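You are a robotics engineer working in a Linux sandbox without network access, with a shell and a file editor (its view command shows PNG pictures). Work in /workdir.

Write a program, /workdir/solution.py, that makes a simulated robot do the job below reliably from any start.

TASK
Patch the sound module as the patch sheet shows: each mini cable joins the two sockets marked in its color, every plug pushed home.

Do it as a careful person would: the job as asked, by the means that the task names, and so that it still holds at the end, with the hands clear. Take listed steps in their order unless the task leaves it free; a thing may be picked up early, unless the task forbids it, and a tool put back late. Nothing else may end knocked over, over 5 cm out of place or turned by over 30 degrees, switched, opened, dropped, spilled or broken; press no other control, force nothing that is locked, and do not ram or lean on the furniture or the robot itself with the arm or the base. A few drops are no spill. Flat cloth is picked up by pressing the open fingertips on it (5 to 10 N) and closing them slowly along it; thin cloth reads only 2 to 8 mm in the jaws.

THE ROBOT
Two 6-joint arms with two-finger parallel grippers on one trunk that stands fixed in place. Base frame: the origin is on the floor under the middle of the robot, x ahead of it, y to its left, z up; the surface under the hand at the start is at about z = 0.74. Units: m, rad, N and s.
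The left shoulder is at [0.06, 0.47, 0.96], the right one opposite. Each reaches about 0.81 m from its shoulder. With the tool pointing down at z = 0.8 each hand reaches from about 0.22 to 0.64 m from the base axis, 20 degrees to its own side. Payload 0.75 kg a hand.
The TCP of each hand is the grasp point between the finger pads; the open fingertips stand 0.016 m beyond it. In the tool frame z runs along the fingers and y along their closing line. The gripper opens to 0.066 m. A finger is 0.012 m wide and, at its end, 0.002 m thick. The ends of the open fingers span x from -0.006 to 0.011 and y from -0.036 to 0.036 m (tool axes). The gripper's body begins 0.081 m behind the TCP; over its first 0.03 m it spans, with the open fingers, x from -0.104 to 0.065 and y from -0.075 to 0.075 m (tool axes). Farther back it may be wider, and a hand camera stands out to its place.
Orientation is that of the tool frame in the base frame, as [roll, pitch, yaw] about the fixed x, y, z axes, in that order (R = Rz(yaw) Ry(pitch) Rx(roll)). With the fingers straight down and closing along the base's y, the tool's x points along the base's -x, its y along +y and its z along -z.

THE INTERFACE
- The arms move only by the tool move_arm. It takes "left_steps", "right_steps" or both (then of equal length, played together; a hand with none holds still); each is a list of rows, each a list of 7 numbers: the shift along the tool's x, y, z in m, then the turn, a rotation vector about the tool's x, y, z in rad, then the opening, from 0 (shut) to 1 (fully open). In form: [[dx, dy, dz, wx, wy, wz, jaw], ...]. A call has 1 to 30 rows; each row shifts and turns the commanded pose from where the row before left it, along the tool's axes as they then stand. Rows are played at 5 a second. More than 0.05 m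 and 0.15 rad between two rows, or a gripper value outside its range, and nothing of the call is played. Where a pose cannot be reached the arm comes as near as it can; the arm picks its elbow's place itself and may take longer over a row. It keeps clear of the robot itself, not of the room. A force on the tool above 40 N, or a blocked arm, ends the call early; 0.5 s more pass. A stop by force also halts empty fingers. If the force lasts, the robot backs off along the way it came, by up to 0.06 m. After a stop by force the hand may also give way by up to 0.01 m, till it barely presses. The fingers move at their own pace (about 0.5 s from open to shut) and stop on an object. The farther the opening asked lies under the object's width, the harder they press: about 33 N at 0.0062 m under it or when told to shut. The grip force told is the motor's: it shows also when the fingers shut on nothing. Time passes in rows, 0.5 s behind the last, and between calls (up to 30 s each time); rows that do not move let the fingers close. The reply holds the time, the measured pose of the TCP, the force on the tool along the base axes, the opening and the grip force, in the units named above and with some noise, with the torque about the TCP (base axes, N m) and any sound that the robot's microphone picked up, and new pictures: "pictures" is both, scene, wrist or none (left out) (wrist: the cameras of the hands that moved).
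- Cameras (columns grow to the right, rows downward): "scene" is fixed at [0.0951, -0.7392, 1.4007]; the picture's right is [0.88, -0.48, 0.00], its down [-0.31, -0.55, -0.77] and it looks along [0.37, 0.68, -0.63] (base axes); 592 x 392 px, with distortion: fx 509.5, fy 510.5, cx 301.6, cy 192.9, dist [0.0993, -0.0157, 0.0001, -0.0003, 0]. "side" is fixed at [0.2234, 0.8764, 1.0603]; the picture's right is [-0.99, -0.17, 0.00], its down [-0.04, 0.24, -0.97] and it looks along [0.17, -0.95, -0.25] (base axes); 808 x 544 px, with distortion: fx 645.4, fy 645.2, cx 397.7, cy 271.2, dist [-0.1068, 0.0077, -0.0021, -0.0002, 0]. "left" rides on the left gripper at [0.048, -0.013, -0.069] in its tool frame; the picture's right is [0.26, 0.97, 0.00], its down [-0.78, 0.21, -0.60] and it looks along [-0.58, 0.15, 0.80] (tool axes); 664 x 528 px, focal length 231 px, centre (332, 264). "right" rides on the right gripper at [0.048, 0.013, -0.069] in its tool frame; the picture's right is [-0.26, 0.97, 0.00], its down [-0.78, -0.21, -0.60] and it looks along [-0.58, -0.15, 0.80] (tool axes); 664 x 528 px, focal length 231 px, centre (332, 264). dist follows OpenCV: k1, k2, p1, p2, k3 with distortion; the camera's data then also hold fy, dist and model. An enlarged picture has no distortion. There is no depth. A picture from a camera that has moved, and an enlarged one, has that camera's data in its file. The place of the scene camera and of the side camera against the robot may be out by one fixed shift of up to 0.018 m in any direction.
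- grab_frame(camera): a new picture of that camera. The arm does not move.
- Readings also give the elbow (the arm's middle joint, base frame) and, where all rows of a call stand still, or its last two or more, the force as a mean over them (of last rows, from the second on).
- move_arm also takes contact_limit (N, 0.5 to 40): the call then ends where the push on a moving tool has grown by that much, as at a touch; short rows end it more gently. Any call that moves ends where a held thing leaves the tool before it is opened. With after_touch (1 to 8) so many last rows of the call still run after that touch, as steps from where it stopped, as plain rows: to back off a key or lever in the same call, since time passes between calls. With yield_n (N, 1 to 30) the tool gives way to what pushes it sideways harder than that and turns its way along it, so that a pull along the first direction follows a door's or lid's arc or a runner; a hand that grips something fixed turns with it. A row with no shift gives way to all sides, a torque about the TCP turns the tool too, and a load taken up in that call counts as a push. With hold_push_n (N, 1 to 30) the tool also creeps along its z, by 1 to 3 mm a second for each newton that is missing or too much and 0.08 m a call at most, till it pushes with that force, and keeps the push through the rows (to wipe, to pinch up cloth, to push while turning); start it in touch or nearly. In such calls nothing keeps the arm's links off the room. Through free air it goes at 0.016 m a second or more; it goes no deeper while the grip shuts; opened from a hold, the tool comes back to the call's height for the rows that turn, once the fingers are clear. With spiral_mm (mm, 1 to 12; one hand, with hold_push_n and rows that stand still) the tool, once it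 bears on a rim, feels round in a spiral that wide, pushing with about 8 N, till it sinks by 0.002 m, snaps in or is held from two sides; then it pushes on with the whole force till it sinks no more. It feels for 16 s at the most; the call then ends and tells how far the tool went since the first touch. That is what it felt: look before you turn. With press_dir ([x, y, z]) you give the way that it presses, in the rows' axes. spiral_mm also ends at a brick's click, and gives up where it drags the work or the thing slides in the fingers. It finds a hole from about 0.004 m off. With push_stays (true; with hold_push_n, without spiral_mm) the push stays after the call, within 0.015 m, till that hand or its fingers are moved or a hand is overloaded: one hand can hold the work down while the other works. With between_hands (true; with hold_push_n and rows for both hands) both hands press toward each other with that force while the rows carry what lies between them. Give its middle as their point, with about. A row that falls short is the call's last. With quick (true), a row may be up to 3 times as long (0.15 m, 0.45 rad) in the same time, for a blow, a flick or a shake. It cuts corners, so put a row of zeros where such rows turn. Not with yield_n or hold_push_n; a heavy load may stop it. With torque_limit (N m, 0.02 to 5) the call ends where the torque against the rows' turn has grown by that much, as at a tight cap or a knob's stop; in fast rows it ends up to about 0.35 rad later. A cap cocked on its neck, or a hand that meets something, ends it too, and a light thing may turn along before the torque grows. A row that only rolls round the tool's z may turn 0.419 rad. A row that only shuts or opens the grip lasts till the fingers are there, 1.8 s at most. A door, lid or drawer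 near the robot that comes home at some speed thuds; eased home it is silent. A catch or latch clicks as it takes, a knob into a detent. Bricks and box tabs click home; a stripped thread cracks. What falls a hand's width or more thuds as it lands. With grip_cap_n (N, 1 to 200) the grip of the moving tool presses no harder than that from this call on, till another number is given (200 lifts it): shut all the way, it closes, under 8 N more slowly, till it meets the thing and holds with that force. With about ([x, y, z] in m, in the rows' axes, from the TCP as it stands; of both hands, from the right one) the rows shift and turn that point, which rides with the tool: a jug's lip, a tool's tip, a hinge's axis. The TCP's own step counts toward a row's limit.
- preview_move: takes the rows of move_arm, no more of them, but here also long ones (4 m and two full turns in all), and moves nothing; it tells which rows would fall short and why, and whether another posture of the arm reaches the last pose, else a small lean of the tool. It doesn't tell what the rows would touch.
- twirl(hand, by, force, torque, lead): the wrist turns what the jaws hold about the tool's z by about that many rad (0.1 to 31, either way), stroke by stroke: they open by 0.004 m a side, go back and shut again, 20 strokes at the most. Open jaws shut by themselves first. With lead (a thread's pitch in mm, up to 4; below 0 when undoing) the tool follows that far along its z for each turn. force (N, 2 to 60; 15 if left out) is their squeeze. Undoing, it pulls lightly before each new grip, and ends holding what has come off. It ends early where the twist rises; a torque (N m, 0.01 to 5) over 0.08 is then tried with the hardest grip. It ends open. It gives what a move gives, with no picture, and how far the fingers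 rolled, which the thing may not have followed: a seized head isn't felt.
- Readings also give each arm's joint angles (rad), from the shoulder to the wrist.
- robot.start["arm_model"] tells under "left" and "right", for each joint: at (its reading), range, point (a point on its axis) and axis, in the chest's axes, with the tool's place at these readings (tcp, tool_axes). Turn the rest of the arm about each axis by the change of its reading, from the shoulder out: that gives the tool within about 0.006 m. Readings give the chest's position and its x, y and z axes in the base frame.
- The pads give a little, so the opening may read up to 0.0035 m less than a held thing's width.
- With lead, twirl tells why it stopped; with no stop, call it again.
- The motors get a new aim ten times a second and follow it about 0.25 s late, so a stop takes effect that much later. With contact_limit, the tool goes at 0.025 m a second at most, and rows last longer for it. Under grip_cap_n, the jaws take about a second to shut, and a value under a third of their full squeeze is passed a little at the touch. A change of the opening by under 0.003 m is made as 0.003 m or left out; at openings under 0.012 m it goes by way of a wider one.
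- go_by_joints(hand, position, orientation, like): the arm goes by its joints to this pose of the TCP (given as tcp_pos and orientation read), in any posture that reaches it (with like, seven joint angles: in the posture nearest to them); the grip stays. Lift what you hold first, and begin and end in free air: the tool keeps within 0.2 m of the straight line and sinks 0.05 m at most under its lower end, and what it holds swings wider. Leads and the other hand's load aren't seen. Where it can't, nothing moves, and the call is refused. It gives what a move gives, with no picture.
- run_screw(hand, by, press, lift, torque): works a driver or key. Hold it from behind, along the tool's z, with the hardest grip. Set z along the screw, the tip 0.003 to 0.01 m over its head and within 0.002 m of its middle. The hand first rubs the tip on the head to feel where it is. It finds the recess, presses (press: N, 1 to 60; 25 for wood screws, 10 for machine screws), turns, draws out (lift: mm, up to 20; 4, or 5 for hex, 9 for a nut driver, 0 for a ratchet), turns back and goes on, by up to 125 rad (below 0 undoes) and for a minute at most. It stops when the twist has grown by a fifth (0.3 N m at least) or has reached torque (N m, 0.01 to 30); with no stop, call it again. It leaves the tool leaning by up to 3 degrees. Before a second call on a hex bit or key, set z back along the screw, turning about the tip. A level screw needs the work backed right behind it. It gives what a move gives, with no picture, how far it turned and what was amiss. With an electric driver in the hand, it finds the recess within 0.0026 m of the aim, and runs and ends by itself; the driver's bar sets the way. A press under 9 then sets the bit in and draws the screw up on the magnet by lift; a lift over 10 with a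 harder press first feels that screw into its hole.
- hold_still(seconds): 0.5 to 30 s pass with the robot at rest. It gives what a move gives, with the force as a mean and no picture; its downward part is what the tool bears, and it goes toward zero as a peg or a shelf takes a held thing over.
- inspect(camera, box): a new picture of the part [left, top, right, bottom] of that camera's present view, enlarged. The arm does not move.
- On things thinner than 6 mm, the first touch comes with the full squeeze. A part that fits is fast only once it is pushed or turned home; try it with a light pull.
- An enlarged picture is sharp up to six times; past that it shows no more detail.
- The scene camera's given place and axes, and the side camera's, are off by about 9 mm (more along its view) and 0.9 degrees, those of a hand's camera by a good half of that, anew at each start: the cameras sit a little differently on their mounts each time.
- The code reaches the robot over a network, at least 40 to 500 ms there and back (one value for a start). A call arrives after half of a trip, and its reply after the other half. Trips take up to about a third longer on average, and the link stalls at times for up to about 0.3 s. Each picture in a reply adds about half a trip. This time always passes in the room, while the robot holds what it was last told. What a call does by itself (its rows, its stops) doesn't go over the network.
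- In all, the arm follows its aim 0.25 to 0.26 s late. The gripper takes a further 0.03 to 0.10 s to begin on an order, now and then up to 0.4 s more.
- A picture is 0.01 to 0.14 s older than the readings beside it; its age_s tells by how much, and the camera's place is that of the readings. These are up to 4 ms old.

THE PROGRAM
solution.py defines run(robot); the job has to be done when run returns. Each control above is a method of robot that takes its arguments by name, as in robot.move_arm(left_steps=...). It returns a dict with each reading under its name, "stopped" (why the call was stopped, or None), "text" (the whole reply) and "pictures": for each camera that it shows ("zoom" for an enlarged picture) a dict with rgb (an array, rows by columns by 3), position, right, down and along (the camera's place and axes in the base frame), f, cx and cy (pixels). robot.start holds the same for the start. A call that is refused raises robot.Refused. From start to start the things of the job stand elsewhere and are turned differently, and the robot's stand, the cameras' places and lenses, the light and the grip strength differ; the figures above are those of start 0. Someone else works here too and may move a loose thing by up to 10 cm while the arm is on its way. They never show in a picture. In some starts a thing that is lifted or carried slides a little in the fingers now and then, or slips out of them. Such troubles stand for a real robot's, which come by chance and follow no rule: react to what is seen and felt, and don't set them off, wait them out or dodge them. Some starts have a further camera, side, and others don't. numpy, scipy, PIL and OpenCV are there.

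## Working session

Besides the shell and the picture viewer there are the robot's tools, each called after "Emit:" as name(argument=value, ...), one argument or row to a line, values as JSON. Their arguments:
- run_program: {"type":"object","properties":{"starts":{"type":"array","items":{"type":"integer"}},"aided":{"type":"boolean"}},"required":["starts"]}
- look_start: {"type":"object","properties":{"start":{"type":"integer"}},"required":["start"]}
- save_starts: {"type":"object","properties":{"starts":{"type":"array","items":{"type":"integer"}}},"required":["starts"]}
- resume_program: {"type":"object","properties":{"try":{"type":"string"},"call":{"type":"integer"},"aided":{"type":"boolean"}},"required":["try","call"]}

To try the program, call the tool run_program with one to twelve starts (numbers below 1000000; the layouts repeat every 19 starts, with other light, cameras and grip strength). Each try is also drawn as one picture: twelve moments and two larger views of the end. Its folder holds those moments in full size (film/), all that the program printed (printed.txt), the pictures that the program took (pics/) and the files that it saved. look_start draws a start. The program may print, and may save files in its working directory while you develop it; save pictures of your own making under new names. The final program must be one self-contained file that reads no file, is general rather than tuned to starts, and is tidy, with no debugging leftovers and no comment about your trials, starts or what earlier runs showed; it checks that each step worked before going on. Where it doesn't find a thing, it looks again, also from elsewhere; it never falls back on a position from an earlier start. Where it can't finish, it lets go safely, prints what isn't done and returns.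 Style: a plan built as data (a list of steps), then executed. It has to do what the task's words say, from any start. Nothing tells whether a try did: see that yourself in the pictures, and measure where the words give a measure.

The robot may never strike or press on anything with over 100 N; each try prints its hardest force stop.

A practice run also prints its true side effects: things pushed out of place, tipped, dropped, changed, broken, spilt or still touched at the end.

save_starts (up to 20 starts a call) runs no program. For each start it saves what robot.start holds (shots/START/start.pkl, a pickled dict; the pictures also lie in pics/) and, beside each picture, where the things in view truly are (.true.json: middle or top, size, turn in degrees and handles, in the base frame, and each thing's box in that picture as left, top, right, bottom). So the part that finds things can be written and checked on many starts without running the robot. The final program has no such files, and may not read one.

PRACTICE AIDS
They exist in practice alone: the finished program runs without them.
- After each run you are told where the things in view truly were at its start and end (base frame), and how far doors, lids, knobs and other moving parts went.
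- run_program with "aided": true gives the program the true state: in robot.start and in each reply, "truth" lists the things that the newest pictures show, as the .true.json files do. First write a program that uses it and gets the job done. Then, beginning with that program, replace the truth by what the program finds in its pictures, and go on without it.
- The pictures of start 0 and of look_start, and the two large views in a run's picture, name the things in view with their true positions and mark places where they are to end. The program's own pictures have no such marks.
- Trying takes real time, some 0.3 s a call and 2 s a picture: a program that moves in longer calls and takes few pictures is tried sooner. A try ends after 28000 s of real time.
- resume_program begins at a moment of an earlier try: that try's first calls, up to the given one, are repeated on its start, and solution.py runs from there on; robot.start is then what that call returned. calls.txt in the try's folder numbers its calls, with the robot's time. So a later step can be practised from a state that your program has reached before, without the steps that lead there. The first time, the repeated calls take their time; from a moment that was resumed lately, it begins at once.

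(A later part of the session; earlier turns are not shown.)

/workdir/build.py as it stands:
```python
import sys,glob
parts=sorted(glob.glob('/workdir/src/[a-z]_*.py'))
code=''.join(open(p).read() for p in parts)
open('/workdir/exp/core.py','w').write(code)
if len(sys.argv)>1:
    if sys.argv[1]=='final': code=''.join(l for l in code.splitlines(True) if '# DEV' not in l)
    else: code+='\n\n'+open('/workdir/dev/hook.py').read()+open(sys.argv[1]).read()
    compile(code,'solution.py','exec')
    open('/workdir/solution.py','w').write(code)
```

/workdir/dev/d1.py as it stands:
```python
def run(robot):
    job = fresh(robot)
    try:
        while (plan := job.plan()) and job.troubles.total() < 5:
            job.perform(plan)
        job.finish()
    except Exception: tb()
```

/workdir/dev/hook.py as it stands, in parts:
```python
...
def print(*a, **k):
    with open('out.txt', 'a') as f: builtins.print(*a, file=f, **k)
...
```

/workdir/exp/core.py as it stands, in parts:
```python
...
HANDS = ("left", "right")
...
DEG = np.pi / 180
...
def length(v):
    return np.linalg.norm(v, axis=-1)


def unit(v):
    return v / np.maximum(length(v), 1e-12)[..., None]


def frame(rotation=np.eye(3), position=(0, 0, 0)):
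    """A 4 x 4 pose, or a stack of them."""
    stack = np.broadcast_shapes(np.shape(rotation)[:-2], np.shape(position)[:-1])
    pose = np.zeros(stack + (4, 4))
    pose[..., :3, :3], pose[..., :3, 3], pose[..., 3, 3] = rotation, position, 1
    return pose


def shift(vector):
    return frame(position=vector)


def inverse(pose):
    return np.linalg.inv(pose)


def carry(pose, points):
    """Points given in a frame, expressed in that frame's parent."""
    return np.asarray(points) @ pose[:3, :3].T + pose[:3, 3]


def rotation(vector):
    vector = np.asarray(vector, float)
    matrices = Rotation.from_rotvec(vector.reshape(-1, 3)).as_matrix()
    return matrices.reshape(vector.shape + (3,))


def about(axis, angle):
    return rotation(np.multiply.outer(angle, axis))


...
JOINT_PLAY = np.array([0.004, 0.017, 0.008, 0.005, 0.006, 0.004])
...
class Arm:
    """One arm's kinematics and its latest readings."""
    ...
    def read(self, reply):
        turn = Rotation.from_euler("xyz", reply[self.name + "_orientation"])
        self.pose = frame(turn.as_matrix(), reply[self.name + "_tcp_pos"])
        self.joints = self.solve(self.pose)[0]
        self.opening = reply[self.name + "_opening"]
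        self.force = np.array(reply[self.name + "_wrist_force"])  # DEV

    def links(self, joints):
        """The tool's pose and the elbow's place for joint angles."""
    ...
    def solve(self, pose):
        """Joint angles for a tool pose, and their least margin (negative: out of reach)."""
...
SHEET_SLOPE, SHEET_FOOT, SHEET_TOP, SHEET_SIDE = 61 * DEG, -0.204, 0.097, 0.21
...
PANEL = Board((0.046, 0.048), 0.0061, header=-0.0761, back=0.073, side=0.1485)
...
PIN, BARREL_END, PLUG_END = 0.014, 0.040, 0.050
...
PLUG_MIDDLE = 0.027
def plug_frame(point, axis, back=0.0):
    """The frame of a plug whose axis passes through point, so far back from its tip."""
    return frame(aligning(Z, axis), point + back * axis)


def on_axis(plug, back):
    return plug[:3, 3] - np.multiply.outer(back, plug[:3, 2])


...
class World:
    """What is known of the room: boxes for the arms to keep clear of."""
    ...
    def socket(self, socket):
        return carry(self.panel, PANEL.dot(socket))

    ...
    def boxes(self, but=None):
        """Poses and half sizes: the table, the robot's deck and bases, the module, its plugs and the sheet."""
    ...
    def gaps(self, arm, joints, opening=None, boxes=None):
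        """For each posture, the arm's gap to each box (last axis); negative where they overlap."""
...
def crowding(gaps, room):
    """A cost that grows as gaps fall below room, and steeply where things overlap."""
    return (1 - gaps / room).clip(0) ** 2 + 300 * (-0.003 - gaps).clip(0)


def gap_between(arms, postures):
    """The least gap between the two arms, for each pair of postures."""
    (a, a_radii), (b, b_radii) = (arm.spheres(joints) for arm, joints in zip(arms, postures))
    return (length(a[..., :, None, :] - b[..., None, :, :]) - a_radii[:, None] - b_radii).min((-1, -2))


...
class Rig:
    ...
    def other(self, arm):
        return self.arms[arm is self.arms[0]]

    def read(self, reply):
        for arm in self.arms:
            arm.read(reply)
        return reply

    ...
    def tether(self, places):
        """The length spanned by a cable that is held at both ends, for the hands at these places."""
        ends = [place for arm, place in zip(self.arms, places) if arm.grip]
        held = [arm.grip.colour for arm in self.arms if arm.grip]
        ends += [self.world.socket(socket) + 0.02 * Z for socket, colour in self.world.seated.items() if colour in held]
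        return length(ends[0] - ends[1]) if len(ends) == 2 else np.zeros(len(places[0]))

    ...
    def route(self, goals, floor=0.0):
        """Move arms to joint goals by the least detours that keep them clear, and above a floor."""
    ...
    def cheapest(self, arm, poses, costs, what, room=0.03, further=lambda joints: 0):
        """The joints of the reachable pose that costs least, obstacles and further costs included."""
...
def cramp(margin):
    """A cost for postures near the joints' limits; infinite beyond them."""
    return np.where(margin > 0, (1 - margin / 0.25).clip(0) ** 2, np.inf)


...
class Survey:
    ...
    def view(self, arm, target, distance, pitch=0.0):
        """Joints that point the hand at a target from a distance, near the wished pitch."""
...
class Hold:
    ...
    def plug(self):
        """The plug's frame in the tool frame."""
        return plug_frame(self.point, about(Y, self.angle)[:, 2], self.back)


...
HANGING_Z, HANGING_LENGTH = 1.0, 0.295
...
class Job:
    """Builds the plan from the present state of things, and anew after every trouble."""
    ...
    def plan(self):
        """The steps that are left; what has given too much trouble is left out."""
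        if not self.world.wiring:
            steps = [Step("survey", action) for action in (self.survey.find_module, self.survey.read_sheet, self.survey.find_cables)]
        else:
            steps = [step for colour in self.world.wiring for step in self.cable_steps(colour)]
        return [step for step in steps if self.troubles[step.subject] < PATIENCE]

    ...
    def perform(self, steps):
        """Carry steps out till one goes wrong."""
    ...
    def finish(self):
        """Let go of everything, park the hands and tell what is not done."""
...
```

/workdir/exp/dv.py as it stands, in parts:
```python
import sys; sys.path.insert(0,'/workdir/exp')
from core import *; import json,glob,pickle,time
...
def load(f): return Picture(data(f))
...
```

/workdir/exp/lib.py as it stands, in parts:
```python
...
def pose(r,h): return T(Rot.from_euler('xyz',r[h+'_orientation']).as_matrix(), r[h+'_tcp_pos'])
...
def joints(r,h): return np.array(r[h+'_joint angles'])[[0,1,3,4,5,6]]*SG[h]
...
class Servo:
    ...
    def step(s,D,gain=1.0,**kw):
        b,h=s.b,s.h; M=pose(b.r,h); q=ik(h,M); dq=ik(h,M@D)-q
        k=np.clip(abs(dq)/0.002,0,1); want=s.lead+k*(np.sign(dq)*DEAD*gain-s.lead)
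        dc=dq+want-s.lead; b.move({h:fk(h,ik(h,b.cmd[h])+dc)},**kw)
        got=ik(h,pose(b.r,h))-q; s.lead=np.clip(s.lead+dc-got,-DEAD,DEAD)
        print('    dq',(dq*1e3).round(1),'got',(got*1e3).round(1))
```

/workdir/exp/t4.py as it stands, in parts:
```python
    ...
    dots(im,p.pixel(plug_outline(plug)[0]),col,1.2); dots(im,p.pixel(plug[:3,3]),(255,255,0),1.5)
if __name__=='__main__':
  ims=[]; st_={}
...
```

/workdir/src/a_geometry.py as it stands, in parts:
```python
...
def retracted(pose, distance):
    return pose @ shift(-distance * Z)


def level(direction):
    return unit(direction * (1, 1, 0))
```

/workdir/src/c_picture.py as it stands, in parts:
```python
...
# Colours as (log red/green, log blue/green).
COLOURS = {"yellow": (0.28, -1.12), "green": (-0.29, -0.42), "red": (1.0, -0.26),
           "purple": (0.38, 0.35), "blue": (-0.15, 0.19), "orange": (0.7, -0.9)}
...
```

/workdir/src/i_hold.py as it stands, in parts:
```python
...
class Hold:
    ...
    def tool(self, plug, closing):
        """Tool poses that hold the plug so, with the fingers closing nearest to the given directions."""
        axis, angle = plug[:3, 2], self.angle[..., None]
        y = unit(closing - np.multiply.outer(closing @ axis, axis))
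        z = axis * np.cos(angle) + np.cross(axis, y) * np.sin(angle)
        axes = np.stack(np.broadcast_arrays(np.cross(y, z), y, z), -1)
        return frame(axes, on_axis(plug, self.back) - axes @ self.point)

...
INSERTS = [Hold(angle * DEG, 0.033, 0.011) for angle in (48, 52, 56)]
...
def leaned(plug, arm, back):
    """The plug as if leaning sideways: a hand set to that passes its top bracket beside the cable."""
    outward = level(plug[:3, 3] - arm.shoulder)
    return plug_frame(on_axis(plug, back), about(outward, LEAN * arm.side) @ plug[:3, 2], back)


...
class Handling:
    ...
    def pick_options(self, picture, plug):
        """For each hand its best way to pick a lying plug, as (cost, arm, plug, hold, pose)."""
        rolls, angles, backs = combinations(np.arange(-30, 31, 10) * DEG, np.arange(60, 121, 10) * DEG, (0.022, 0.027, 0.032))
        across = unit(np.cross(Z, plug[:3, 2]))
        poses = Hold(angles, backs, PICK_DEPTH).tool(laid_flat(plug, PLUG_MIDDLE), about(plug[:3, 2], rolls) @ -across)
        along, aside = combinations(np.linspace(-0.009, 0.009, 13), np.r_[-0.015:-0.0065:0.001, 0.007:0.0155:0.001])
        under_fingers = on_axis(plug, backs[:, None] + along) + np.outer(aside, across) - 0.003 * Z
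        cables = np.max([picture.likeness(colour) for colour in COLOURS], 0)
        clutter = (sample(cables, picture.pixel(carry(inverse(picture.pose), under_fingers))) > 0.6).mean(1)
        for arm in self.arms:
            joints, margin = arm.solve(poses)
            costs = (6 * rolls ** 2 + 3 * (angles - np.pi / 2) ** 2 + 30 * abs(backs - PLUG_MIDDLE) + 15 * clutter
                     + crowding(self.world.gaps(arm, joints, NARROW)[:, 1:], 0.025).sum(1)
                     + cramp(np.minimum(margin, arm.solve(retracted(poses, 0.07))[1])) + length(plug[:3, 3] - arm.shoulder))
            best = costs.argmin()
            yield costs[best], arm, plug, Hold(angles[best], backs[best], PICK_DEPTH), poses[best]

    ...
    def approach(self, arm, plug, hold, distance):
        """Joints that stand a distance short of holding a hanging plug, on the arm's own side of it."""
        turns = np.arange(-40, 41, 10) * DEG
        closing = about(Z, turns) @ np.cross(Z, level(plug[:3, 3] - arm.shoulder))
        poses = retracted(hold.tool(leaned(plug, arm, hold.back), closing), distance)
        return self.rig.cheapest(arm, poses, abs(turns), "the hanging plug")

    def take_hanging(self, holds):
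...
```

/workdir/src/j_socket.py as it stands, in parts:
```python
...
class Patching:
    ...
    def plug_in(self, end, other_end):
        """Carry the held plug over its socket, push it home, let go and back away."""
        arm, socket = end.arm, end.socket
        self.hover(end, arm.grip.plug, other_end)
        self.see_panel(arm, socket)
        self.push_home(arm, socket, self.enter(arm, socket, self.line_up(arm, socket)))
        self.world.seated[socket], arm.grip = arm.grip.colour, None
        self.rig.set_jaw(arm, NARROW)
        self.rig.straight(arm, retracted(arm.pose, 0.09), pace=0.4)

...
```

```bash
cd /workdir && cat > exp/mock.py <<'EOF'
import sys; sys.path.insert(0,'/workdir/exp')
import core, pickle, time, traceback, numpy as np
from core import *
np.set_printoptions(precision=3, suppress=True, linewidth=190)
LAY=pickle.load(open('/workdir/exp/lay.pkl','rb'))
WIRING={'yellow':[(1,0),(1,3)],'green':[(1,1),(1,2)],'red':[(0,3),(2,4)],'purple':[(0,1),(1,4)],'blue':[(0,4),(2,5)],'orange':[(0,2),(1,5)]}
V='-v' in sys.argv
core.print=(lambda *a,**k: print(*a)) if V else (lambda *a,**k: print('    !',*a) if not str(a[0]).startswith(' ') else None)
class Fake:
    class Refused(Exception): pass
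    def __init__(s,n):
        s.start=pickle.load(open(f'/workdir/shots/{n}/start.pkl','rb')); s.arms=[Arm(h,s.start) for h in HANDS]
        s.cmd={a.name:a.pose.copy() for a in s.arms}; s.t=0; s.job=None; s.worst={}; s.step=''; s.times={}
    def tick(s,dt): s.t+=dt; s.times[s.step.split()[0]]=s.times.get(s.step.split()[0],0)+dt
    def reply(s,text=''):
        r=dict(text=text,stopped=None,time=s.t)
        for a in s.arms:
            T=a.links(a.joints)[0]
            r.update({a.name+'_tcp_pos':T[:3,3],a.name+'_orientation':Rotation.from_matrix(T[:3,:3]).as_euler('xyz'),a.name+'_opening':a.opening,a.name+'_wrist_force':[0,0,0]})
        return r
    def note(s,k,v):
        if v<s.worst.get(k,(9,))[0]: s.worst[k]=(round(float(v),3),s.step)
    def move_arm(s,**kw):
        n=max(len(kw.get(a.name+'_steps',[])) for a in s.arms); assert 1<=n<=30,n
        pressing=sys._getframe(2).f_code.co_name=='press'
        for i in range(n):
            for a in s.arms:
                if a.name+'_steps' in kw:
                    row=np.array(kw[a.name+'_steps'][i]); assert length(row[:3])<=.05 and length(row[3:6])<=.15 and 0<=row[6]<=1,(row,s.step)
                    s.cmd[a.name]=s.cmd[a.name]@frame(rotation(row[3:6]),row[:3]); q,m=a.solve(s.cmd[a.name])
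                    a.joints=np.clip(a.joints,q-JOINT_PLAY,q+JOINT_PLAY); a.opening=row[6]*.066 or .0095
                    s.note('margin',m)
                    if not pressing and s.job.world.panel is not None:
                        g=s.job.world.gaps(a,a.joints)
                        if 'pick' not in s.step: s.note('table',g[0])
                        s.note('deck',g[1:4].min()); s.note('module',g[4:6].min())
                        if len(g)>7: s.note('plugs',g[6:-1].min() if a.opening<.02 else 1)
                        if len(g)>6: s.note('sheet',g[-1])
            s.note('arms',gap_between(s.arms,[a.joints for a in s.arms]))
            if 'plug_in' in s.step: s.note('-tether',-s.job.rig.tether([a.links(a.joints)[0][None,:3,3] for a in s.arms])[0])
        s.tick(n/5+0.8)
        return s.reply('snap' if pressing and n==7 else '')
    def hold_still(s,seconds): s.tick(seconds+.3); return s.reply()
class Pic:
    def __init__(s,pose): s.pose=pose
    def likeness(s,c): return np.zeros((8,8),np.float32)
    def pixel(s,p): return p[...,:2]*0
def trial(n,seed=0):
    rng=np.random.default_rng(n+100*seed); L=LAY[n]; robot=Fake(n); job=robot.job=Job(robot)
    def look(arm,target=None,size=0):
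        robot.tick(.4)
        if target is not None:
            px=arm.lens.pixel(carry(inverse(arm.pose@arm.mount),target)); robot.note('view',min(px.min(),(arm.lens.size-px).min())/1000)
        return Pic(arm.pose@arm.mount)
    job.rig.look=look
    PANEL.find=lambda p,g,s: inverse(p.pose)@L['panel']; PANEL.last=(0,0,0); core.find_mount=lambda p,m,o: m
    def read_sheet():
        guess=frame(about(Y,-SHEET_SLOPE),job.world.panel[:3,3]+(0.22,0,0.135)); job.world.sheet=guess@shift(0.04*Z)
        arm=sorted(job.arms,key=lambda arm:-arm.side*guess[1,3])[0]; other=job.rig.other(arm)
        job.rig.route({arm:job.survey.view(arm,guess[:3,3],0.36,60*DEG),other:other.home}); job.world.sheet=L['sheet']; job.world.wiring=WIRING
    job.survey.read_sheet=read_sheet
    lying={c:[plug_frame(np.array(p),about(Z,np.radians(y))[:,0]*PLUGDIR,0.025) for p,y in v.items()] for c,v in L['plugs'].items()}
    for c in WIRING: lying.setdefault(c,[plug_frame(np.array([.38,-.4,.745]),-X,.025)])
    hang={}
    def plugs_in(picture,colour,plane,spread,*a):
        holders=[a for a in job.arms if a.grip]
        if 'unplug' in robot.step: return [plug_frame(job.world.socket(k),-Z,PIN) for k,c in job.world.seated.items() if c==colour]
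        if holders:
            if spread>.04: hang[0]=plug_frame(np.array([.31,0,HANGING_Z])+rng.normal(size=3)*(.025,.025,.01),unit(-Z+rng.normal(size=3)*.12),PLUG_MIDDLE)
            return [hang[0]]
        return [p for p in lying[colour] if length(on_axis(p,PLUG_MIDDLE)[:2]-plane[:2,3])<spread+.01]
    core.plugs_in=plugs_in
    def fit_grip(arm,picture):
        g=arm.grip
        if not hasattr(g,'seen'): g.seen=1; g.plug=plug_frame(on_axis(g.plug,.033),unit(g.plug[:3,2]+(.03,0,-.03)+rng.normal(size=3)*(.03,.1,.03)),.033+rng.normal()*.0015)
        return True
    core.fit_grip=fit_grip
    t0=time.process_time()
    def named(step):
        def f(*a):
            robot.step=f"{step.action.__name__} {step.subject} "+' '.join(f'{e.arm.name[0]}{e.socket}{round(float(e.hold.angle)/DEG)}' for e in a[:1] if isinstance(e,End))
            if V: print(robot.step)
            step.action(*a)
        return step._replace(action=f)
    while plan:=job.plan(): job.perform([named(s) for s in plan])
    robot.step='finish'; job.finish()
    print(n,'seated',len(job.world.seated),'t',round(robot.t),'cpu',round(time.process_time()-t0),dict(job.troubles))
    lim=dict(margin=-.03,table=.005,deck=.01,module=.001,plugs=.003,sheet=.01,arms=.02,view=.03); lim['-tether']=-.23
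    print('    ',{k:v for k,v in robot.worst.items() if v[0]<lim[k]})
    return robot
PLUGDIR=1
if __name__=='__main__':
    for n in [int(a) for a in sys.argv[1:] if a.isdigit()] or range(19):
        try: r=trial(n)
        except Exception: print(n,traceback.format_exc(limit=-3))
    print({k:round(v) for k,v in r.times.items()})
EOF
python3 - <<'EOF'
import pickle; L=pickle.load(open('/workdir/exp/lay.pkl','rb')); print(L[0]['plugs'])
EOF
python3 exp/mock.py 0 2>&1 | tail -30
```

```text
{'yellow': {(0.394, 0.391, 0.745): -76.0, (0.403, 0.354, 0.745): -76.0}, 'green': {(0.501, 0.23, 0.745): -100.0, (0.494, 0.192, 0.745): -100.0}, 'red': {(0.305, -0.271, 0.745): -70.0, (0.318, -0.306, 0.745): -70.0}, 'purple': {(0.345, 0.263, 0.745): -64.0, (0.361, 0.229, 0.745): -64.0}, 'blue': {(0.406, -0.2, 0.745): -110.0, (0.393, -0.236, 0.745): -110.0}}
0 seated 12 t 519 cpu 3 {}
     {'module': (-0.014, 'plug_in purple r(1, 4)48'), '-tether': (-0.303, 'plug_in yellow l(1, 0)48')}
{'find_module': 2, 'read_sheet': 2, 'find_cables': 4, 'pick': 105, 'take_hanging': 194, 'plug_in': 210, 'finish': 3}
```

```bash
cd /workdir && sed -i 's/np.radians(y))\[:,0\]\*PLUGDIR/np.radians(y-90))[:,0]/; s/^PLUGDIR=1/Arm.give=lambda s,f: np.zeros(6)/; s/lim\[.-tether.\]=-.23/lim["-tether"]=-.31/' exp/mock.py && python3 exp/mock.py 2>&1 | tail -70
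```

```text
0 seated 12 t 498 cpu 3 {}
     {}
1 seated 12 t 504 cpu 3 {}
     {}
2 seated 12 t 501 cpu 3 {}
     {}
3 seated 12 t 495 cpu 3 {}
     {}
4 seated 12 t 498 cpu 3 {}
     {'margin': (-0.099, 'take_hanging yellow ')}
5 seated 12 t 495 cpu 3 {}
     {'margin': (-0.047, 'take_hanging red '), 'plugs': (0.001, 'plug_in green r(1, 2)52')}
6 seated 12 t 498 cpu 3 {}
     {}
7 seated 12 t 498 cpu 3 {}
     {'plugs': (0.001, 'plug_in green r(1, 2)52')}
    ! red: the right hand cannot go straight there
8 seated 12 t 506 cpu 3 {'red': 1}
     {'margin': (-0.123, 'take_hanging red ')}
9 seated 12 t 512 cpu 3 {}
     {'margin': (-0.062, 'take_hanging green '), 'deck': (-0.012, 'plug_in orange l(0, 2)48')}
10 seated 12 t 494 cpu 3 {}
     {}
    ! blue: the right hand cannot go straight there
11 seated 12 t 508 cpu 3 {'blue': 1}
     {'deck': (0.006, 'plug_in orange l(0, 2)48')}
12 seated 12 t 500 cpu 3 {}
     {'margin': (-0.106, 'plug_in blue l(0, 4)52'), 'plugs': (-0.003, 'plug_in blue l(0, 4)52')}
13 seated 12 t 495 cpu 3 {}
     {'margin': (-0.064, 'take_hanging yellow ')}
14 seated 12 t 496 cpu 3 {}
     {}
15 seated 12 t 498 cpu 3 {}
     {}
16 seated 12 t 501 cpu 3 {}
     {}
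17 seated 12 t 500 cpu 3 {}
     {}
    ! yellow: the right hand cannot go straight there
18 seated 12 t 509 cpu 3 {'yellow': 1}
     {'margin': (-0.101, 'take_hanging yellow ')}
{'find_module': 2, 'read_sheet': 2, 'find_cables': 4, 'pick': 94, 'take_hanging': 195, 'plug_in': 210, 'finish': 3}
```

```bash
cd /workdir && python3 - <<'EOF'
s=open('exp/mock.py').read()
s=s.replace("s.note('margin',m)","s.info=(a.name,[sys._getframe(k).f_code.co_name for k in (2,3,4)],i,n,q.round(2).tolist()); s.note('margin',m)")
s=s.replace("(round(float(v),3),s.step)","(round(float(v),3),s.step,s.info)").replace("s.times={}","s.times={}; s.info=None")
open('exp/mock.py','w').write(s)
EOF
python3 exp/mock.py 4 5 8 9 11 12 13 18 2>&1 | tail -70
```

```text
4 seated 12 t 498 cpu 3 {}
     {'margin': (-0.099, 'take_hanging yellow ', ('left', ['play', 'straight', 'grasp'], 1, 2, [-1.09, 0.03, 2.09, 1.9, 0.15, -1.61]))}
5 seated 12 t 495 cpu 3 {}
     {'margin': (-0.047, 'take_hanging red ', ('left', ['play', 'straight', 'grasp'], 1, 2, [-1.09, 0.16, 1.92, 1.09, 0.2, -0.8])), 'plugs': (0.001, 'plug_in green r(1, 2)52', ('right', ['play', 'straight', 'line_up'], 0, 1, [0.97, 1.13, 0.76, -0.62, 0.39, 0.78]))}
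    ! red: the right hand cannot go straight there
8 seated 12 t 506 cpu 3 {'red': 1}
     {'margin': (-0.123, 'take_hanging red ', ('right', ['play', 'straight', 'grasp'], 5, 6, [1.17, 0.01, 2.06, -0.86, 0.13, 0.76]))}
9 seated 12 t 512 cpu 3 {}
     {'margin': (-0.062, 'take_hanging green ', ('left', ['set_jaw', 'grasp', 'take_hanging'], 0, 1, [-1.13, 0.24, 1.79, 0.77, 0.19, -0.59])), 'deck': (-0.012, 'plug_in orange l(0, 2)48', ('left', ['play', 'straight', 'plug_in'], 1, 6, [-1.45, 0.56, 1.86, 0.96, 1.21, -2.42]))}
    ! blue: the right hand cannot go straight there
11 seated 12 t 508 cpu 4 {'blue': 1}
     {'deck': (0.006, 'plug_in orange l(0, 2)48', ('left', ['play', 'straight', 'plug_in'], 4, 6, [-1.45, 0.62, 1.64, 1.14, 1.04, -2.09]))}
12 seated 12 t 500 cpu 3 {}
     {'margin': (-0.106, 'plug_in blue l(0, 4)52', ('left', ['play', 'straight', 'plug_in'], 5, 6, [-1.06, 0.76, 1.33, 0.54, 0.14, -0.65])), 'plugs': (-0.003, 'plug_in blue l(0, 4)52', ('left', ['play', 'straight', 'line_up'], 0, 1, [-1.04, 1.15, 0.74, 0.2, 0.35, -0.29]))}
13 seated 12 t 495 cpu 3 {}
     {'margin': (-0.064, 'take_hanging yellow ', ('right', ['set_jaw', 'grasp', 'take_hanging'], 0, 1, [0.94, -0.01, 2.01, -0.24, 0.19, -0.09]))}
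    ! yellow: the right hand cannot go straight there
18 seated 12 t 509 cpu 3 {'yellow': 1}
     {'margin': (-0.101, 'take_hanging yellow ', ('right', ['play', 'straight', 'grasp'], 5, 6, [1.08, -0.08, 2.09, -0.09, 0.15, -0.04]))}
{'find_module': 2, 'read_sheet': 2, 'find_cables': 4, 'pick': 94, 'take_hanging': 195, 'plug_in': 210, 'finish': 3}
```

```bash
cd /workdir && python3 - <<'EOF'
def sub(p,a,b):
    s=open(p).read(); assert a in s,(p,a); open(p,'w').write(s.replace(a,b))
sub('src/j_socket.py','''        joints, margin = arm.solve(poses)
        margin = np.minimum(margin, arm.solve(shift(0.035 * Z) @ poses)[1])
        gaps = self.world.gaps(arm, joints, 0.02, self.world.boxes(but=socket))
        costs = (2 * crowding(gaps, 0.025).sum(1) + 3 * cramp(margin / 1.6)
''','''        joints, margins = arm.solve(np.array([poses, shift(0.035 * Z) @ poses, retracted(poses, 0.03), retracted(poses, 0.08)]))
        gaps = self.world.gaps(arm, joints[::2], 0.02, self.world.boxes(but=socket)).min(0)
        costs = (2 * crowding(gaps, 0.025).sum(1) + 3 * cramp(margins.min(0) / 1.6)
''')
sub('src/j_socket.py','retracted(arm.pose, 0.09)','retracted(arm.pose, 0.08)')
sub('src/i_hold.py','''        poses = retracted(hold.tool(leaned(plug, arm, hold.back), closing), distance)
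        return self.rig.cheapest(arm, poses, abs(turns), "the hanging plug")
''','''        poses = hold.tool(leaned(plug, arm, hold.back), closing)
        costs = abs(turns) + 3 * cramp(arm.solve(poses)[1] / 1.6)
        return self.rig.cheapest(arm, retracted(poses, distance), costs, "the hanging plug")
''')
sub('exp/mock.py',"WIRING={'yellow':[(1,0),(1,3)],'green':[(1,1),(1,2)],","WIRING={'green':[(1,1),(1,2)],'yellow':[(1,0),(1,3)],")
EOF
python3 build.py dev/d1.py; cat > exp/t8.py <<'EOF'
from dv import *
st=pickle.load(open('/workdir/shots/0/start.pkl','rb')); arm=Arm('left',st)
for z in (0.95,1.0):
  plug=plug_frame(np.array([.31,-.02,z]),-Z,PLUG_MIDDLE); hold=INSERTS[0]
  turns=np.arange(-40,41,10)*DEG; closing=about(Z,turns)@np.cross(Z,level(plug[:3,3]-arm.shoulder))
  P=hold.tool(leaned(plug,arm,hold.back),closing); q,m=arm.solve(P); q2,m2=arm.solve(retracted(P,.12))
  print(z); print(np.c_[turns/DEG,q[:,3:],m,q2[:,3:],m2,np.degrees(np.arctan2(P[:,1,2],P[:,0,2])),World().gaps(arm,q).min(1),World().gaps(arm,q2).min(1)].round(2))
EOF
cd exp && python3 t8.py; cd ..; python3 exp/mock.py 2>&1 | grep -v '^     {}' | tail -50
```

```text
0.95
[[-40.    -0.44   0.7    1.21   0.45  -0.41   0.93   1.19   0.68 -85.03   0.15   0.2 ]
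 [-30.    -0.33   0.52   0.97   0.27  -0.29   0.73   0.95   0.48 -74.17   0.15   0.2 ]
 [-20.    -0.03   0.37   0.55   0.12  -0.03   0.57   0.54   0.32 -63.98   0.14   0.19]
 [-10.     0.52   0.32  -0.14   0.07   0.42   0.5   -0.06   0.25 -54.33   0.14   0.19]
 [  0.     1.01   0.4   -0.78   0.15   0.85   0.59  -0.66   0.34 -45.09   0.13   0.18]
 [ 10.     1.23   0.56  -1.15   0.31   1.08   0.76  -1.06   0.51 -36.19   0.13   0.17]
 [ 20.     1.3    0.73  -1.36   0.48   1.17   0.95  -1.31   0.7  -27.59   0.12   0.17]
 [ 30.     1.31   0.9   -1.5    0.65   1.19   1.13  -1.47   0.88 -19.24   0.11   0.16]
 [ 40.     1.28   1.07  -1.6    0.66   1.17   1.3   -1.58   0.8  -11.13   0.1    0.15]]
1.0
[[-40.    -0.38   0.84   1.12   0.59  -0.37   1.09   1.12   0.84 -85.03   0.18   0.21]
 [-30.    -0.26   0.67   0.89   0.42  -0.25   0.89   0.89   0.64 -74.17   0.19   0.21]
 [-20.    -0.03   0.52   0.54   0.27  -0.02   0.73   0.54   0.48 -63.98   0.19   0.21]
 [-10.     0.36   0.46   0.03   0.21   0.33   0.66   0.05   0.41 -54.33   0.18   0.21]
 [  0.     0.77   0.5   -0.51   0.25   0.69   0.71  -0.46   0.46 -45.09   0.18   0.2 ]
 [ 10.     1.03   0.62  -0.9    0.37   0.94   0.84  -0.86   0.59 -36.19   0.17   0.2 ]
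 [ 20.     1.16   0.78  -1.16   0.53   1.07   1.02  -1.13   0.77 -27.59   0.16   0.2 ]
 [ 30.     1.21   0.95  -1.34   0.7    1.12   1.19  -1.32   0.91 -19.24   0.16   0.2 ]
 [ 40.     1.22   1.11  -1.46   0.73   1.14   1.36  -1.44   0.74 -11.13   0.15   0.19]]

15 Traceback (most recent call last):
  File "/workdir/exp/core.py", line 1333, in cable_steps
    ends = self.patching.share_out(self.world.wiring[colour])
  File "/workdir/exp/core.py", line 1177, in share_out
    costs = [self.seat(arm, socket, hold.plug())[0] + 6 * hold.angle for hold in INSERTS]
             ~~~~~~~~~^^^^^^^^^^^^^^^^^^^^^^^^^^
  File "/workdir/exp/core.py", line 1170, in seat
    + 0.5 * (headings - joints[:, 0]) ** 2 + 0.3 * headings ** 2)
             ~~~~~~~~~^~~~~~~~~~~~~~
ValueError: operands could not be broadcast together with shapes (45,) (4,6) 

16 Traceback (most recent call last):
  File "/workdir/exp/core.py", line 1333, in cable_steps
    ends = self.patching.share_out(self.world.wiring[colour])
  File "/workdir/exp/core.py", line 1177, in share_out
    costs = [self.seat(arm, socket, hold.plug())[0] + 6 * hold.angle for hold in INSERTS]
             ~~~~~~~~~^^^^^^^^^^^^^^^^^^^^^^^^^^
  File "/workdir/exp/core.py", line 1170, in seat
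    + 0.5 * (headings - joints[:, 0]) ** 2 + 0.3 * headings ** 2)
             ~~~~~~~~~^~~~~~~~~~~~~~
ValueError: operands could not be broadcast together with shapes (45,) (4,6) 

17 Traceback (most recent call last):
  File "/workdir/exp/core.py", line 1333, in cable_steps
    ends = self.patching.share_out(self.world.wiring[colour])
  File "/workdir/exp/core.py", line 1177, in share_out
    costs = [self.seat(arm, socket, hold.plug())[0] + 6 * hold.angle for hold in INSERTS]
             ~~~~~~~~~^^^^^^^^^^^^^^^^^^^^^^^^^^
  File "/workdir/exp/core.py", line 1170, in seat
    + 0.5 * (headings - joints[:, 0]) ** 2 + 0.3 * headings ** 2)
             ~~~~~~~~~^~~~~~~~~~~~~~
ValueError: operands could not be broadcast together with shapes (45,) (4,6) 

18 Traceback (most recent call last):
  File "/workdir/exp/core.py", line 1333, in cable_steps
    ends = self.patching.share_out(self.world.wiring[colour])
  File "/workdir/exp/core.py", line 1177, in share_out
    costs = [self.seat(arm, socket, hold.plug())[0] + 6 * hold.angle for hold in INSERTS]
             ~~~~~~~~~^^^^^^^^^^^^^^^^^^^^^^^^^^
  File "/workdir/exp/core.py", line 1170, in seat
    + 0.5 * (headings - joints[:, 0]) ** 2 + 0.3 * headings ** 2)
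             ~~~~~~~~~^~~~~~~~~~~~~~
ValueError: operands could not be broadcast together with shapes (45,) (4,6) 

Traceback (most recent call last):
  File "/workdir/exp/mock.py", line 96, in <module>
    print({k:round(v) for k,v in r.times.items()})
                                 ^
NameError: name 'r' is not defined
```

```bash
cd /workdir && sed -i 's/(headings - joints\[:, 0\]) \*\* 2/(headings - joints[0, :, 0]) ** 2/' src/j_socket.py && python3 build.py dev/d1.py; python3 exp/mock.py 2>&1 | grep -v '^     {}' | tail -50
```

```text
0 seated 12 t 499 cpu 3 {}
1 seated 12 t 506 cpu 3 {}
2 seated 12 t 498 cpu 3 {}
3 seated 12 t 495 cpu 3 {}
     {'-tether': (-0.312, 'plug_in orange l(0, 2)48', ('right', ['play', 'route', 'hover'], 0, 21, [1.21, 0.41, 1.49, -0.83, 0.68, 0.66]))}
4 seated 12 t 495 cpu 3 {}
5 seated 12 t 494 cpu 3 {}
6 seated 12 t 500 cpu 3 {}
7 seated 12 t 499 cpu 3 {}
8 seated 12 t 501 cpu 3 {}
9 seated 12 t 519 cpu 3 {}
     {'arms': (0.002, 'plug_in purple r(1, 4)48', ('right', ['play', 'route', 'hover'], 0, 20, [1.23, 0.51, 1.54, -0.96, 0.7, 1.42])), 'deck': (0.006, 'plug_in blue l(0, 4)48', ('left', ['play', 'straight', 'plug_in'], 2, 5, [-1.45, 1.0, 0.93, 0.69, 1.73, -2.17]))}
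10 seated 12 t 494 cpu 3 {}
    ! orange: there is no clear way for the hands
    ! orange: there is no clear way for the hands
    ! orange: there is no clear way for the hands
    ! orange: there is no clear way for the hands
    ! orange: there is no clear way for the hands
    ! orange: there is no clear way for the hands
    ! orange: there is no clear way for the hands
    ! orange: there is no clear way for the hands
    ! Not done: the orange cable is not patched.
11 seated 11 t 499 cpu 5 {'orange': 8}
     {'arms': (0.018, 'take_hanging green ', ('right', ['play', 'route', 'take_hanging'], 1, 28, [1.33, 0.15, 1.52, -0.74, 0.84, 0.62]))}
    ! blue: the left hand cannot reach its socket
    ! blue: the left hand cannot reach its socket
    ! blue: the left hand cannot reach its socket
    ! blue: the left hand cannot reach its socket
    ! blue: the left hand cannot reach its socket
    ! blue: the left hand cannot reach its socket
    ! blue: the left hand cannot reach its socket
    ! blue: the left hand cannot reach its socket
    ! Not done: the blue cable is not patched.
12 seated 10 t 500 cpu 4 {'blue': 8}
13 seated 12 t 496 cpu 3 {}
14 seated 12 t 498 cpu 3 {}
15 seated 12 t 497 cpu 3 {}
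16 seated 12 t 501 cpu 3 {}
17 seated 12 t 499 cpu 3 {}
    ! red: the right hand cannot go straight there
18 seated 12 t 506 cpu 3 {'red': 1}
     {'margin': (-0.112, 'take_hanging red ', ('right', ['play', 'straight', 'grasp'], 6, 7, [1.14, 0.0, 2.04, -1.22, 0.14, 1.28]))}
{'find_module': 2, 'read_sheet': 2, 'find_cables': 4, 'pick': 93, 'take_hanging': 193, 'plug_in': 209, 'finish': 3}
```

```bash
cd /workdir && python3 - <<'EOF'
def sub(p,a,b):
    s=open(p).read(); assert a in s,(p,a); open(p,'w').write(s.replace(a,b))
sub('src/c_picture.py','''{"yellow": (0.28, -1.12), "green": (-0.29, -0.42), ''','''{"green": (-0.29, -0.42), "yellow": (0.28, -1.12), ''')
EOF
python3 build.py dev/d1.py
```

```text
(no output)
```

Emit:
run_program(
  starts=[0,1,2,3],
)

```text
start 0: the program ran to its end; ended at 187 s after 157 calls; force stops 0; side effects: none; picture: runs/023_start0/film.png
truly, at the start (base frame, m): yellow mini cable middle [0.493, 0.395, 0.742]; yellow mini plug middle [0.394, 0.391, 0.745], turned -76.0 degrees; yellow mini plug middle [0.403, 0.354, 0.745], turned -76.0 degrees; green mini cable middle [0.554, 0.212, 0.742]; green mini plug middle [0.501, 0.23, 0.745], turned -100.0 degrees; green mini plug middle [0.494, 0.192, 0.745], turned -100.0 degrees; red mini cable middle [0.402, -0.258, 0.747]; red mini plug middle [0.305, -0.271, 0.745], turned -70.0 degrees; red mini plug middle [0.318, -0.306, 0.745], turned -70.0 degrees; purple mini cable middle [0.44, 0.289, 0.742]; purple mini plug middle [0.345, 0.263, 0.745], turned -64.0 degrees; purple mini plug middle [0.361, 0.229, 0.745], turned -64.0 degrees; blue mini cable middle [0.491, -0.252, 0.742]; blue mini plug middle [0.406, -0.2, 0.745], turned -110.0 degrees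; blue mini plug middle [0.393, -0.236, 0.745], turned -110.0 degrees; orange mini cable middle [0.488, -0.416, 0.742]
truly, at the end (base frame, m): yellow mini cable middle [0.493, 0.395, 0.742]; yellow mini plug middle [0.394, 0.391, 0.745], turned -76.0 degrees; yellow mini plug middle [0.403, 0.354, 0.745], turned -76.0 degrees; green mini cable middle [0.515, -0.317, 0.745]; green mini plug middle [0.461, -0.279, 0.746], turned -128.0 degrees; green mini plug middle [0.443, -0.304, 0.749], turned -56.0 degrees; red mini cable middle [0.402, -0.258, 0.747]; red mini plug middle [0.305, -0.271, 0.746], turned -70.0 degrees; red mini plug middle [0.318, -0.307, 0.746], turned -70.0 degrees; purple mini cable middle [0.44, 0.289, 0.742]; purple mini plug middle [0.345, 0.263, 0.745], turned -64.0 degrees; purple mini plug middle [0.361, 0.229, 0.745], turned -64.0 degrees; blue mini cable middle [0.491, -0.251, 0.742]; blue mini plug middle [0.406, -0.2, 0.745], turned -110.0 degrees; blue mini plug middle [0.393, -0.236, 0.746], turned -110.0 degrees; orange mini cable middle [0.488, -0.416, 0.742]

start 1: the program ran to its end; ended at 66 s after 72 calls; force stops 4, the hardest at 52 N; side effects: none; picture: runs/023_start1/film.png
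truly, at the start (base frame, m): yellow mini cable middle [0.414, 0.289, 0.742]; yellow mini plug middle [0.315, 0.285, 0.745], turned -77.0 degrees; yellow mini plug middle [0.324, 0.248, 0.745], turned -77.0 degrees; green mini cable middle [0.445, 0.129, 0.744]; green mini plug middle [0.347, 0.141, 0.746], turned -87.0 degrees; green mini plug middle [0.35, 0.103, 0.745], turned -86.0 degrees; red mini cable middle [0.502, -0.425, 0.742]; red mini plug middle [0.422, -0.367, 0.745], turned -115.0 degrees; red mini plug middle [0.406, -0.401, 0.745], turned -115.0 degrees; purple mini cable middle [0.368, 0.151, 0.742]; purple mini plug middle [0.272, 0.175, 0.745], turned -92.0 degrees; purple mini plug middle [0.27, 0.137, 0.745], turned -92.0 degrees; blue mini cable middle [0.414, -0.298, 0.742]; blue mini plug middle [0.317, -0.317, 0.745], turned -68.0 degrees; blue mini plug middle [0.331, -0.352, 0.745], turned -68.0 degrees; orange mini cable middle [0.38, -0.383, 0.746]
truly, at the end (base frame, m): yellow mini cable middle [0.414, 0.289, 0.742]; yellow mini plug middle [0.315, 0.285, 0.745], turned -77.0 degrees; yellow mini plug middle [0.324, 0.248, 0.745], turned -77.0 degrees; green mini cable middle [0.445, 0.129, 0.744]; green mini plug middle [0.347, 0.141, 0.746], turned -87.0 degrees; green mini plug middle [0.35, 0.104, 0.745], turned -86.0 degrees; red mini cable middle [0.502, -0.425, 0.742]; red mini plug middle [0.422, -0.367, 0.745], turned -115.0 degrees; red mini plug middle [0.406, -0.401, 0.745], turned -115.0 degrees; purple mini cable middle [0.368, 0.151, 0.742]; purple mini plug middle [0.272, 0.175, 0.745], turned -92.0 degrees; purple mini plug middle [0.27, 0.137, 0.745], turned -92.0 degrees; blue mini cable middle [0.414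, -0.298, 0.742]; blue mini plug middle [0.317, -0.317, 0.745], turned -68.0 degrees; blue mini plug middle [0.331, -0.352, 0.745], turned -68.0 degrees; orange mini cable middle [0.38, -0.383, 0.746]

start 2: the program ran to its end; ended at 166 s after 118 calls; force stops 2, the hardest at 49 N; side effects: none; picture: runs/023_start2/film.png
truly, at the start (base frame, m): yellow mini cable middle [0.45, 0.451, 0.742]; yellow mini plug middle [0.351, 0.452, 0.745], turned -79.0 degrees; yellow mini plug middle [0.358, 0.415, 0.745], turned -79.0 degrees; green mini cable middle [0.405, 0.241, 0.742]; green mini plug middle [0.311, 0.273, 0.745], turned -98.0 degrees; green mini plug middle [0.306, 0.235, 0.745], turned -98.0 degrees; red mini cable middle [0.508, -0.262, 0.743]; red mini plug middle [0.418, -0.223, 0.745], turned -103.0 degrees; red mini plug middle [0.409, -0.259, 0.746], turned -100.0 degrees; purple mini cable middle [0.387, 0.347, 0.742]; purple mini plug middle [0.287, 0.347, 0.745], turned -79.0 degrees; purple mini plug middle [0.295, 0.31, 0.745], turned -79.0 degrees; blue mini cable middle [0.407, -0.263, 0.745]; blue mini plug middle [0.338, -0.189, 0.745], turned -129.0 degrees; blue mini plug middle [0.32, -0.221, 0.745], turned -125.0 degrees; orange mini cable middle [0.403, -0.307, 0.742]
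truly, at the end (base frame, m): yellow mini cable middle [0.45, 0.451, 0.742]; yellow mini plug middle [0.351, 0.452, 0.745], turned -79.0 degrees; yellow mini plug middle [0.358, 0.415, 0.745], turned -79.0 degrees; green mini cable middle [0.301, 0.278, 0.76]; green mini plug middle [0.389, 0.349, 0.746], turned -29.0 degrees; green mini plug middle [0.352, 0.172, 0.791], turned -160.0 degrees; red mini cable middle [0.508, -0.262, 0.743]; red mini plug middle [0.418, -0.223, 0.745], turned -103.0 degrees; red mini plug middle [0.409, -0.259, 0.746], turned -100.0 degrees; purple mini cable middle [0.387, 0.346, 0.742]; purple mini plug middle [0.287, 0.347, 0.746], turned -79.0 degrees; purple mini plug middle [0.295, 0.309, 0.746], turned -82.0 degrees; blue mini cable middle [0.407, -0.263, 0.745]; blue mini plug middle [0.338, -0.189, 0.745], turned -129.0 degrees; blue mini plug middle [0.32, -0.221, 0.745], turned -125.0 degrees; orange mini cable middle [0.403, -0.307, 0.742]

start 3: the program ran to its end; ended at 263 s after 243 calls; force stops 0; side effects: purple mini a on the floor; purple mini b on the floor; picture: runs/023_start3/film.png
truly, at the start (base frame, m): yellow mini cable middle [0.457, 0.362, 0.742]; yellow mini plug middle [0.364, 0.398, 0.745], turned -100.0 degrees; yellow mini plug middle [0.357, 0.361, 0.745], turned -100.0 degrees; green mini cable middle [0.586, 0.23, 0.752]; green mini plug middle [0.511, 0.282, 0.745], turned -116.0 degrees; green mini plug middle [0.494, 0.246, 0.745], turned -116.0 degrees; red mini cable middle [0.561, -0.242, 0.744]; red mini plug middle [0.464, -0.222, 0.746], turned -94.0 degrees; red mini plug middle [0.465, -0.248, 0.746], turned -98.0 degrees; purple mini cable middle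 [0.535, 0.306, 0.743]; purple mini plug middle [0.446, 0.357, 0.746], turned -111.0 degrees; purple mini plug middle [0.439, 0.317, 0.745], turned -110.0 degrees; blue mini cable middle [0.484, -0.194, 0.742]; blue mini plug middle [0.391, -0.171, 0.745], turned -101.0 degrees; blue mini plug middle [0.384, -0.208, 0.745], turned -101.0 degrees; orange mini cable middle [0.482, -0.253, 0.742]
truly, at the end (base frame, m): yellow mini cable middle [0.55, 0.304, 0.75]; yellow mini plug middle [0.502, 0.333, 0.746], turned -41.0 degrees; yellow mini plug middle [0.485, 0.228, 0.748], turned 53.0 degrees; green mini cable middle [0.522, 0.115, 0.821]; green mini plug middle [0.505, 0.115, 0.796], turned -15.0 degrees; green mini plug middle [0.503, 0.067, 0.796], turned -34.0 degrees; red mini cable middle [0.561, -0.242, 0.744]; red mini plug middle [0.464, -0.222, 0.746], turned -94.0 degrees; red mini plug middle [0.465, -0.248, 0.746], turned -98.0 degrees; purple mini cable middle [0.269, -0.02, 0.007]; purple mini plug middle [0.254, -0.131, 0.006], turned 158.0 degrees; purple mini plug middle [0.315, -0.008, 0.006], turned -73.0 degrees; blue mini cable middle [0.484, -0.194, 0.742]; blue mini plug middle [0.391, -0.171, 0.745], turned -101.0 degrees; blue mini plug middle [0.384, -0.208, 0.745], turned -101.0 degrees; orange mini cable middle [0.482, -0.253, 0.742]
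```

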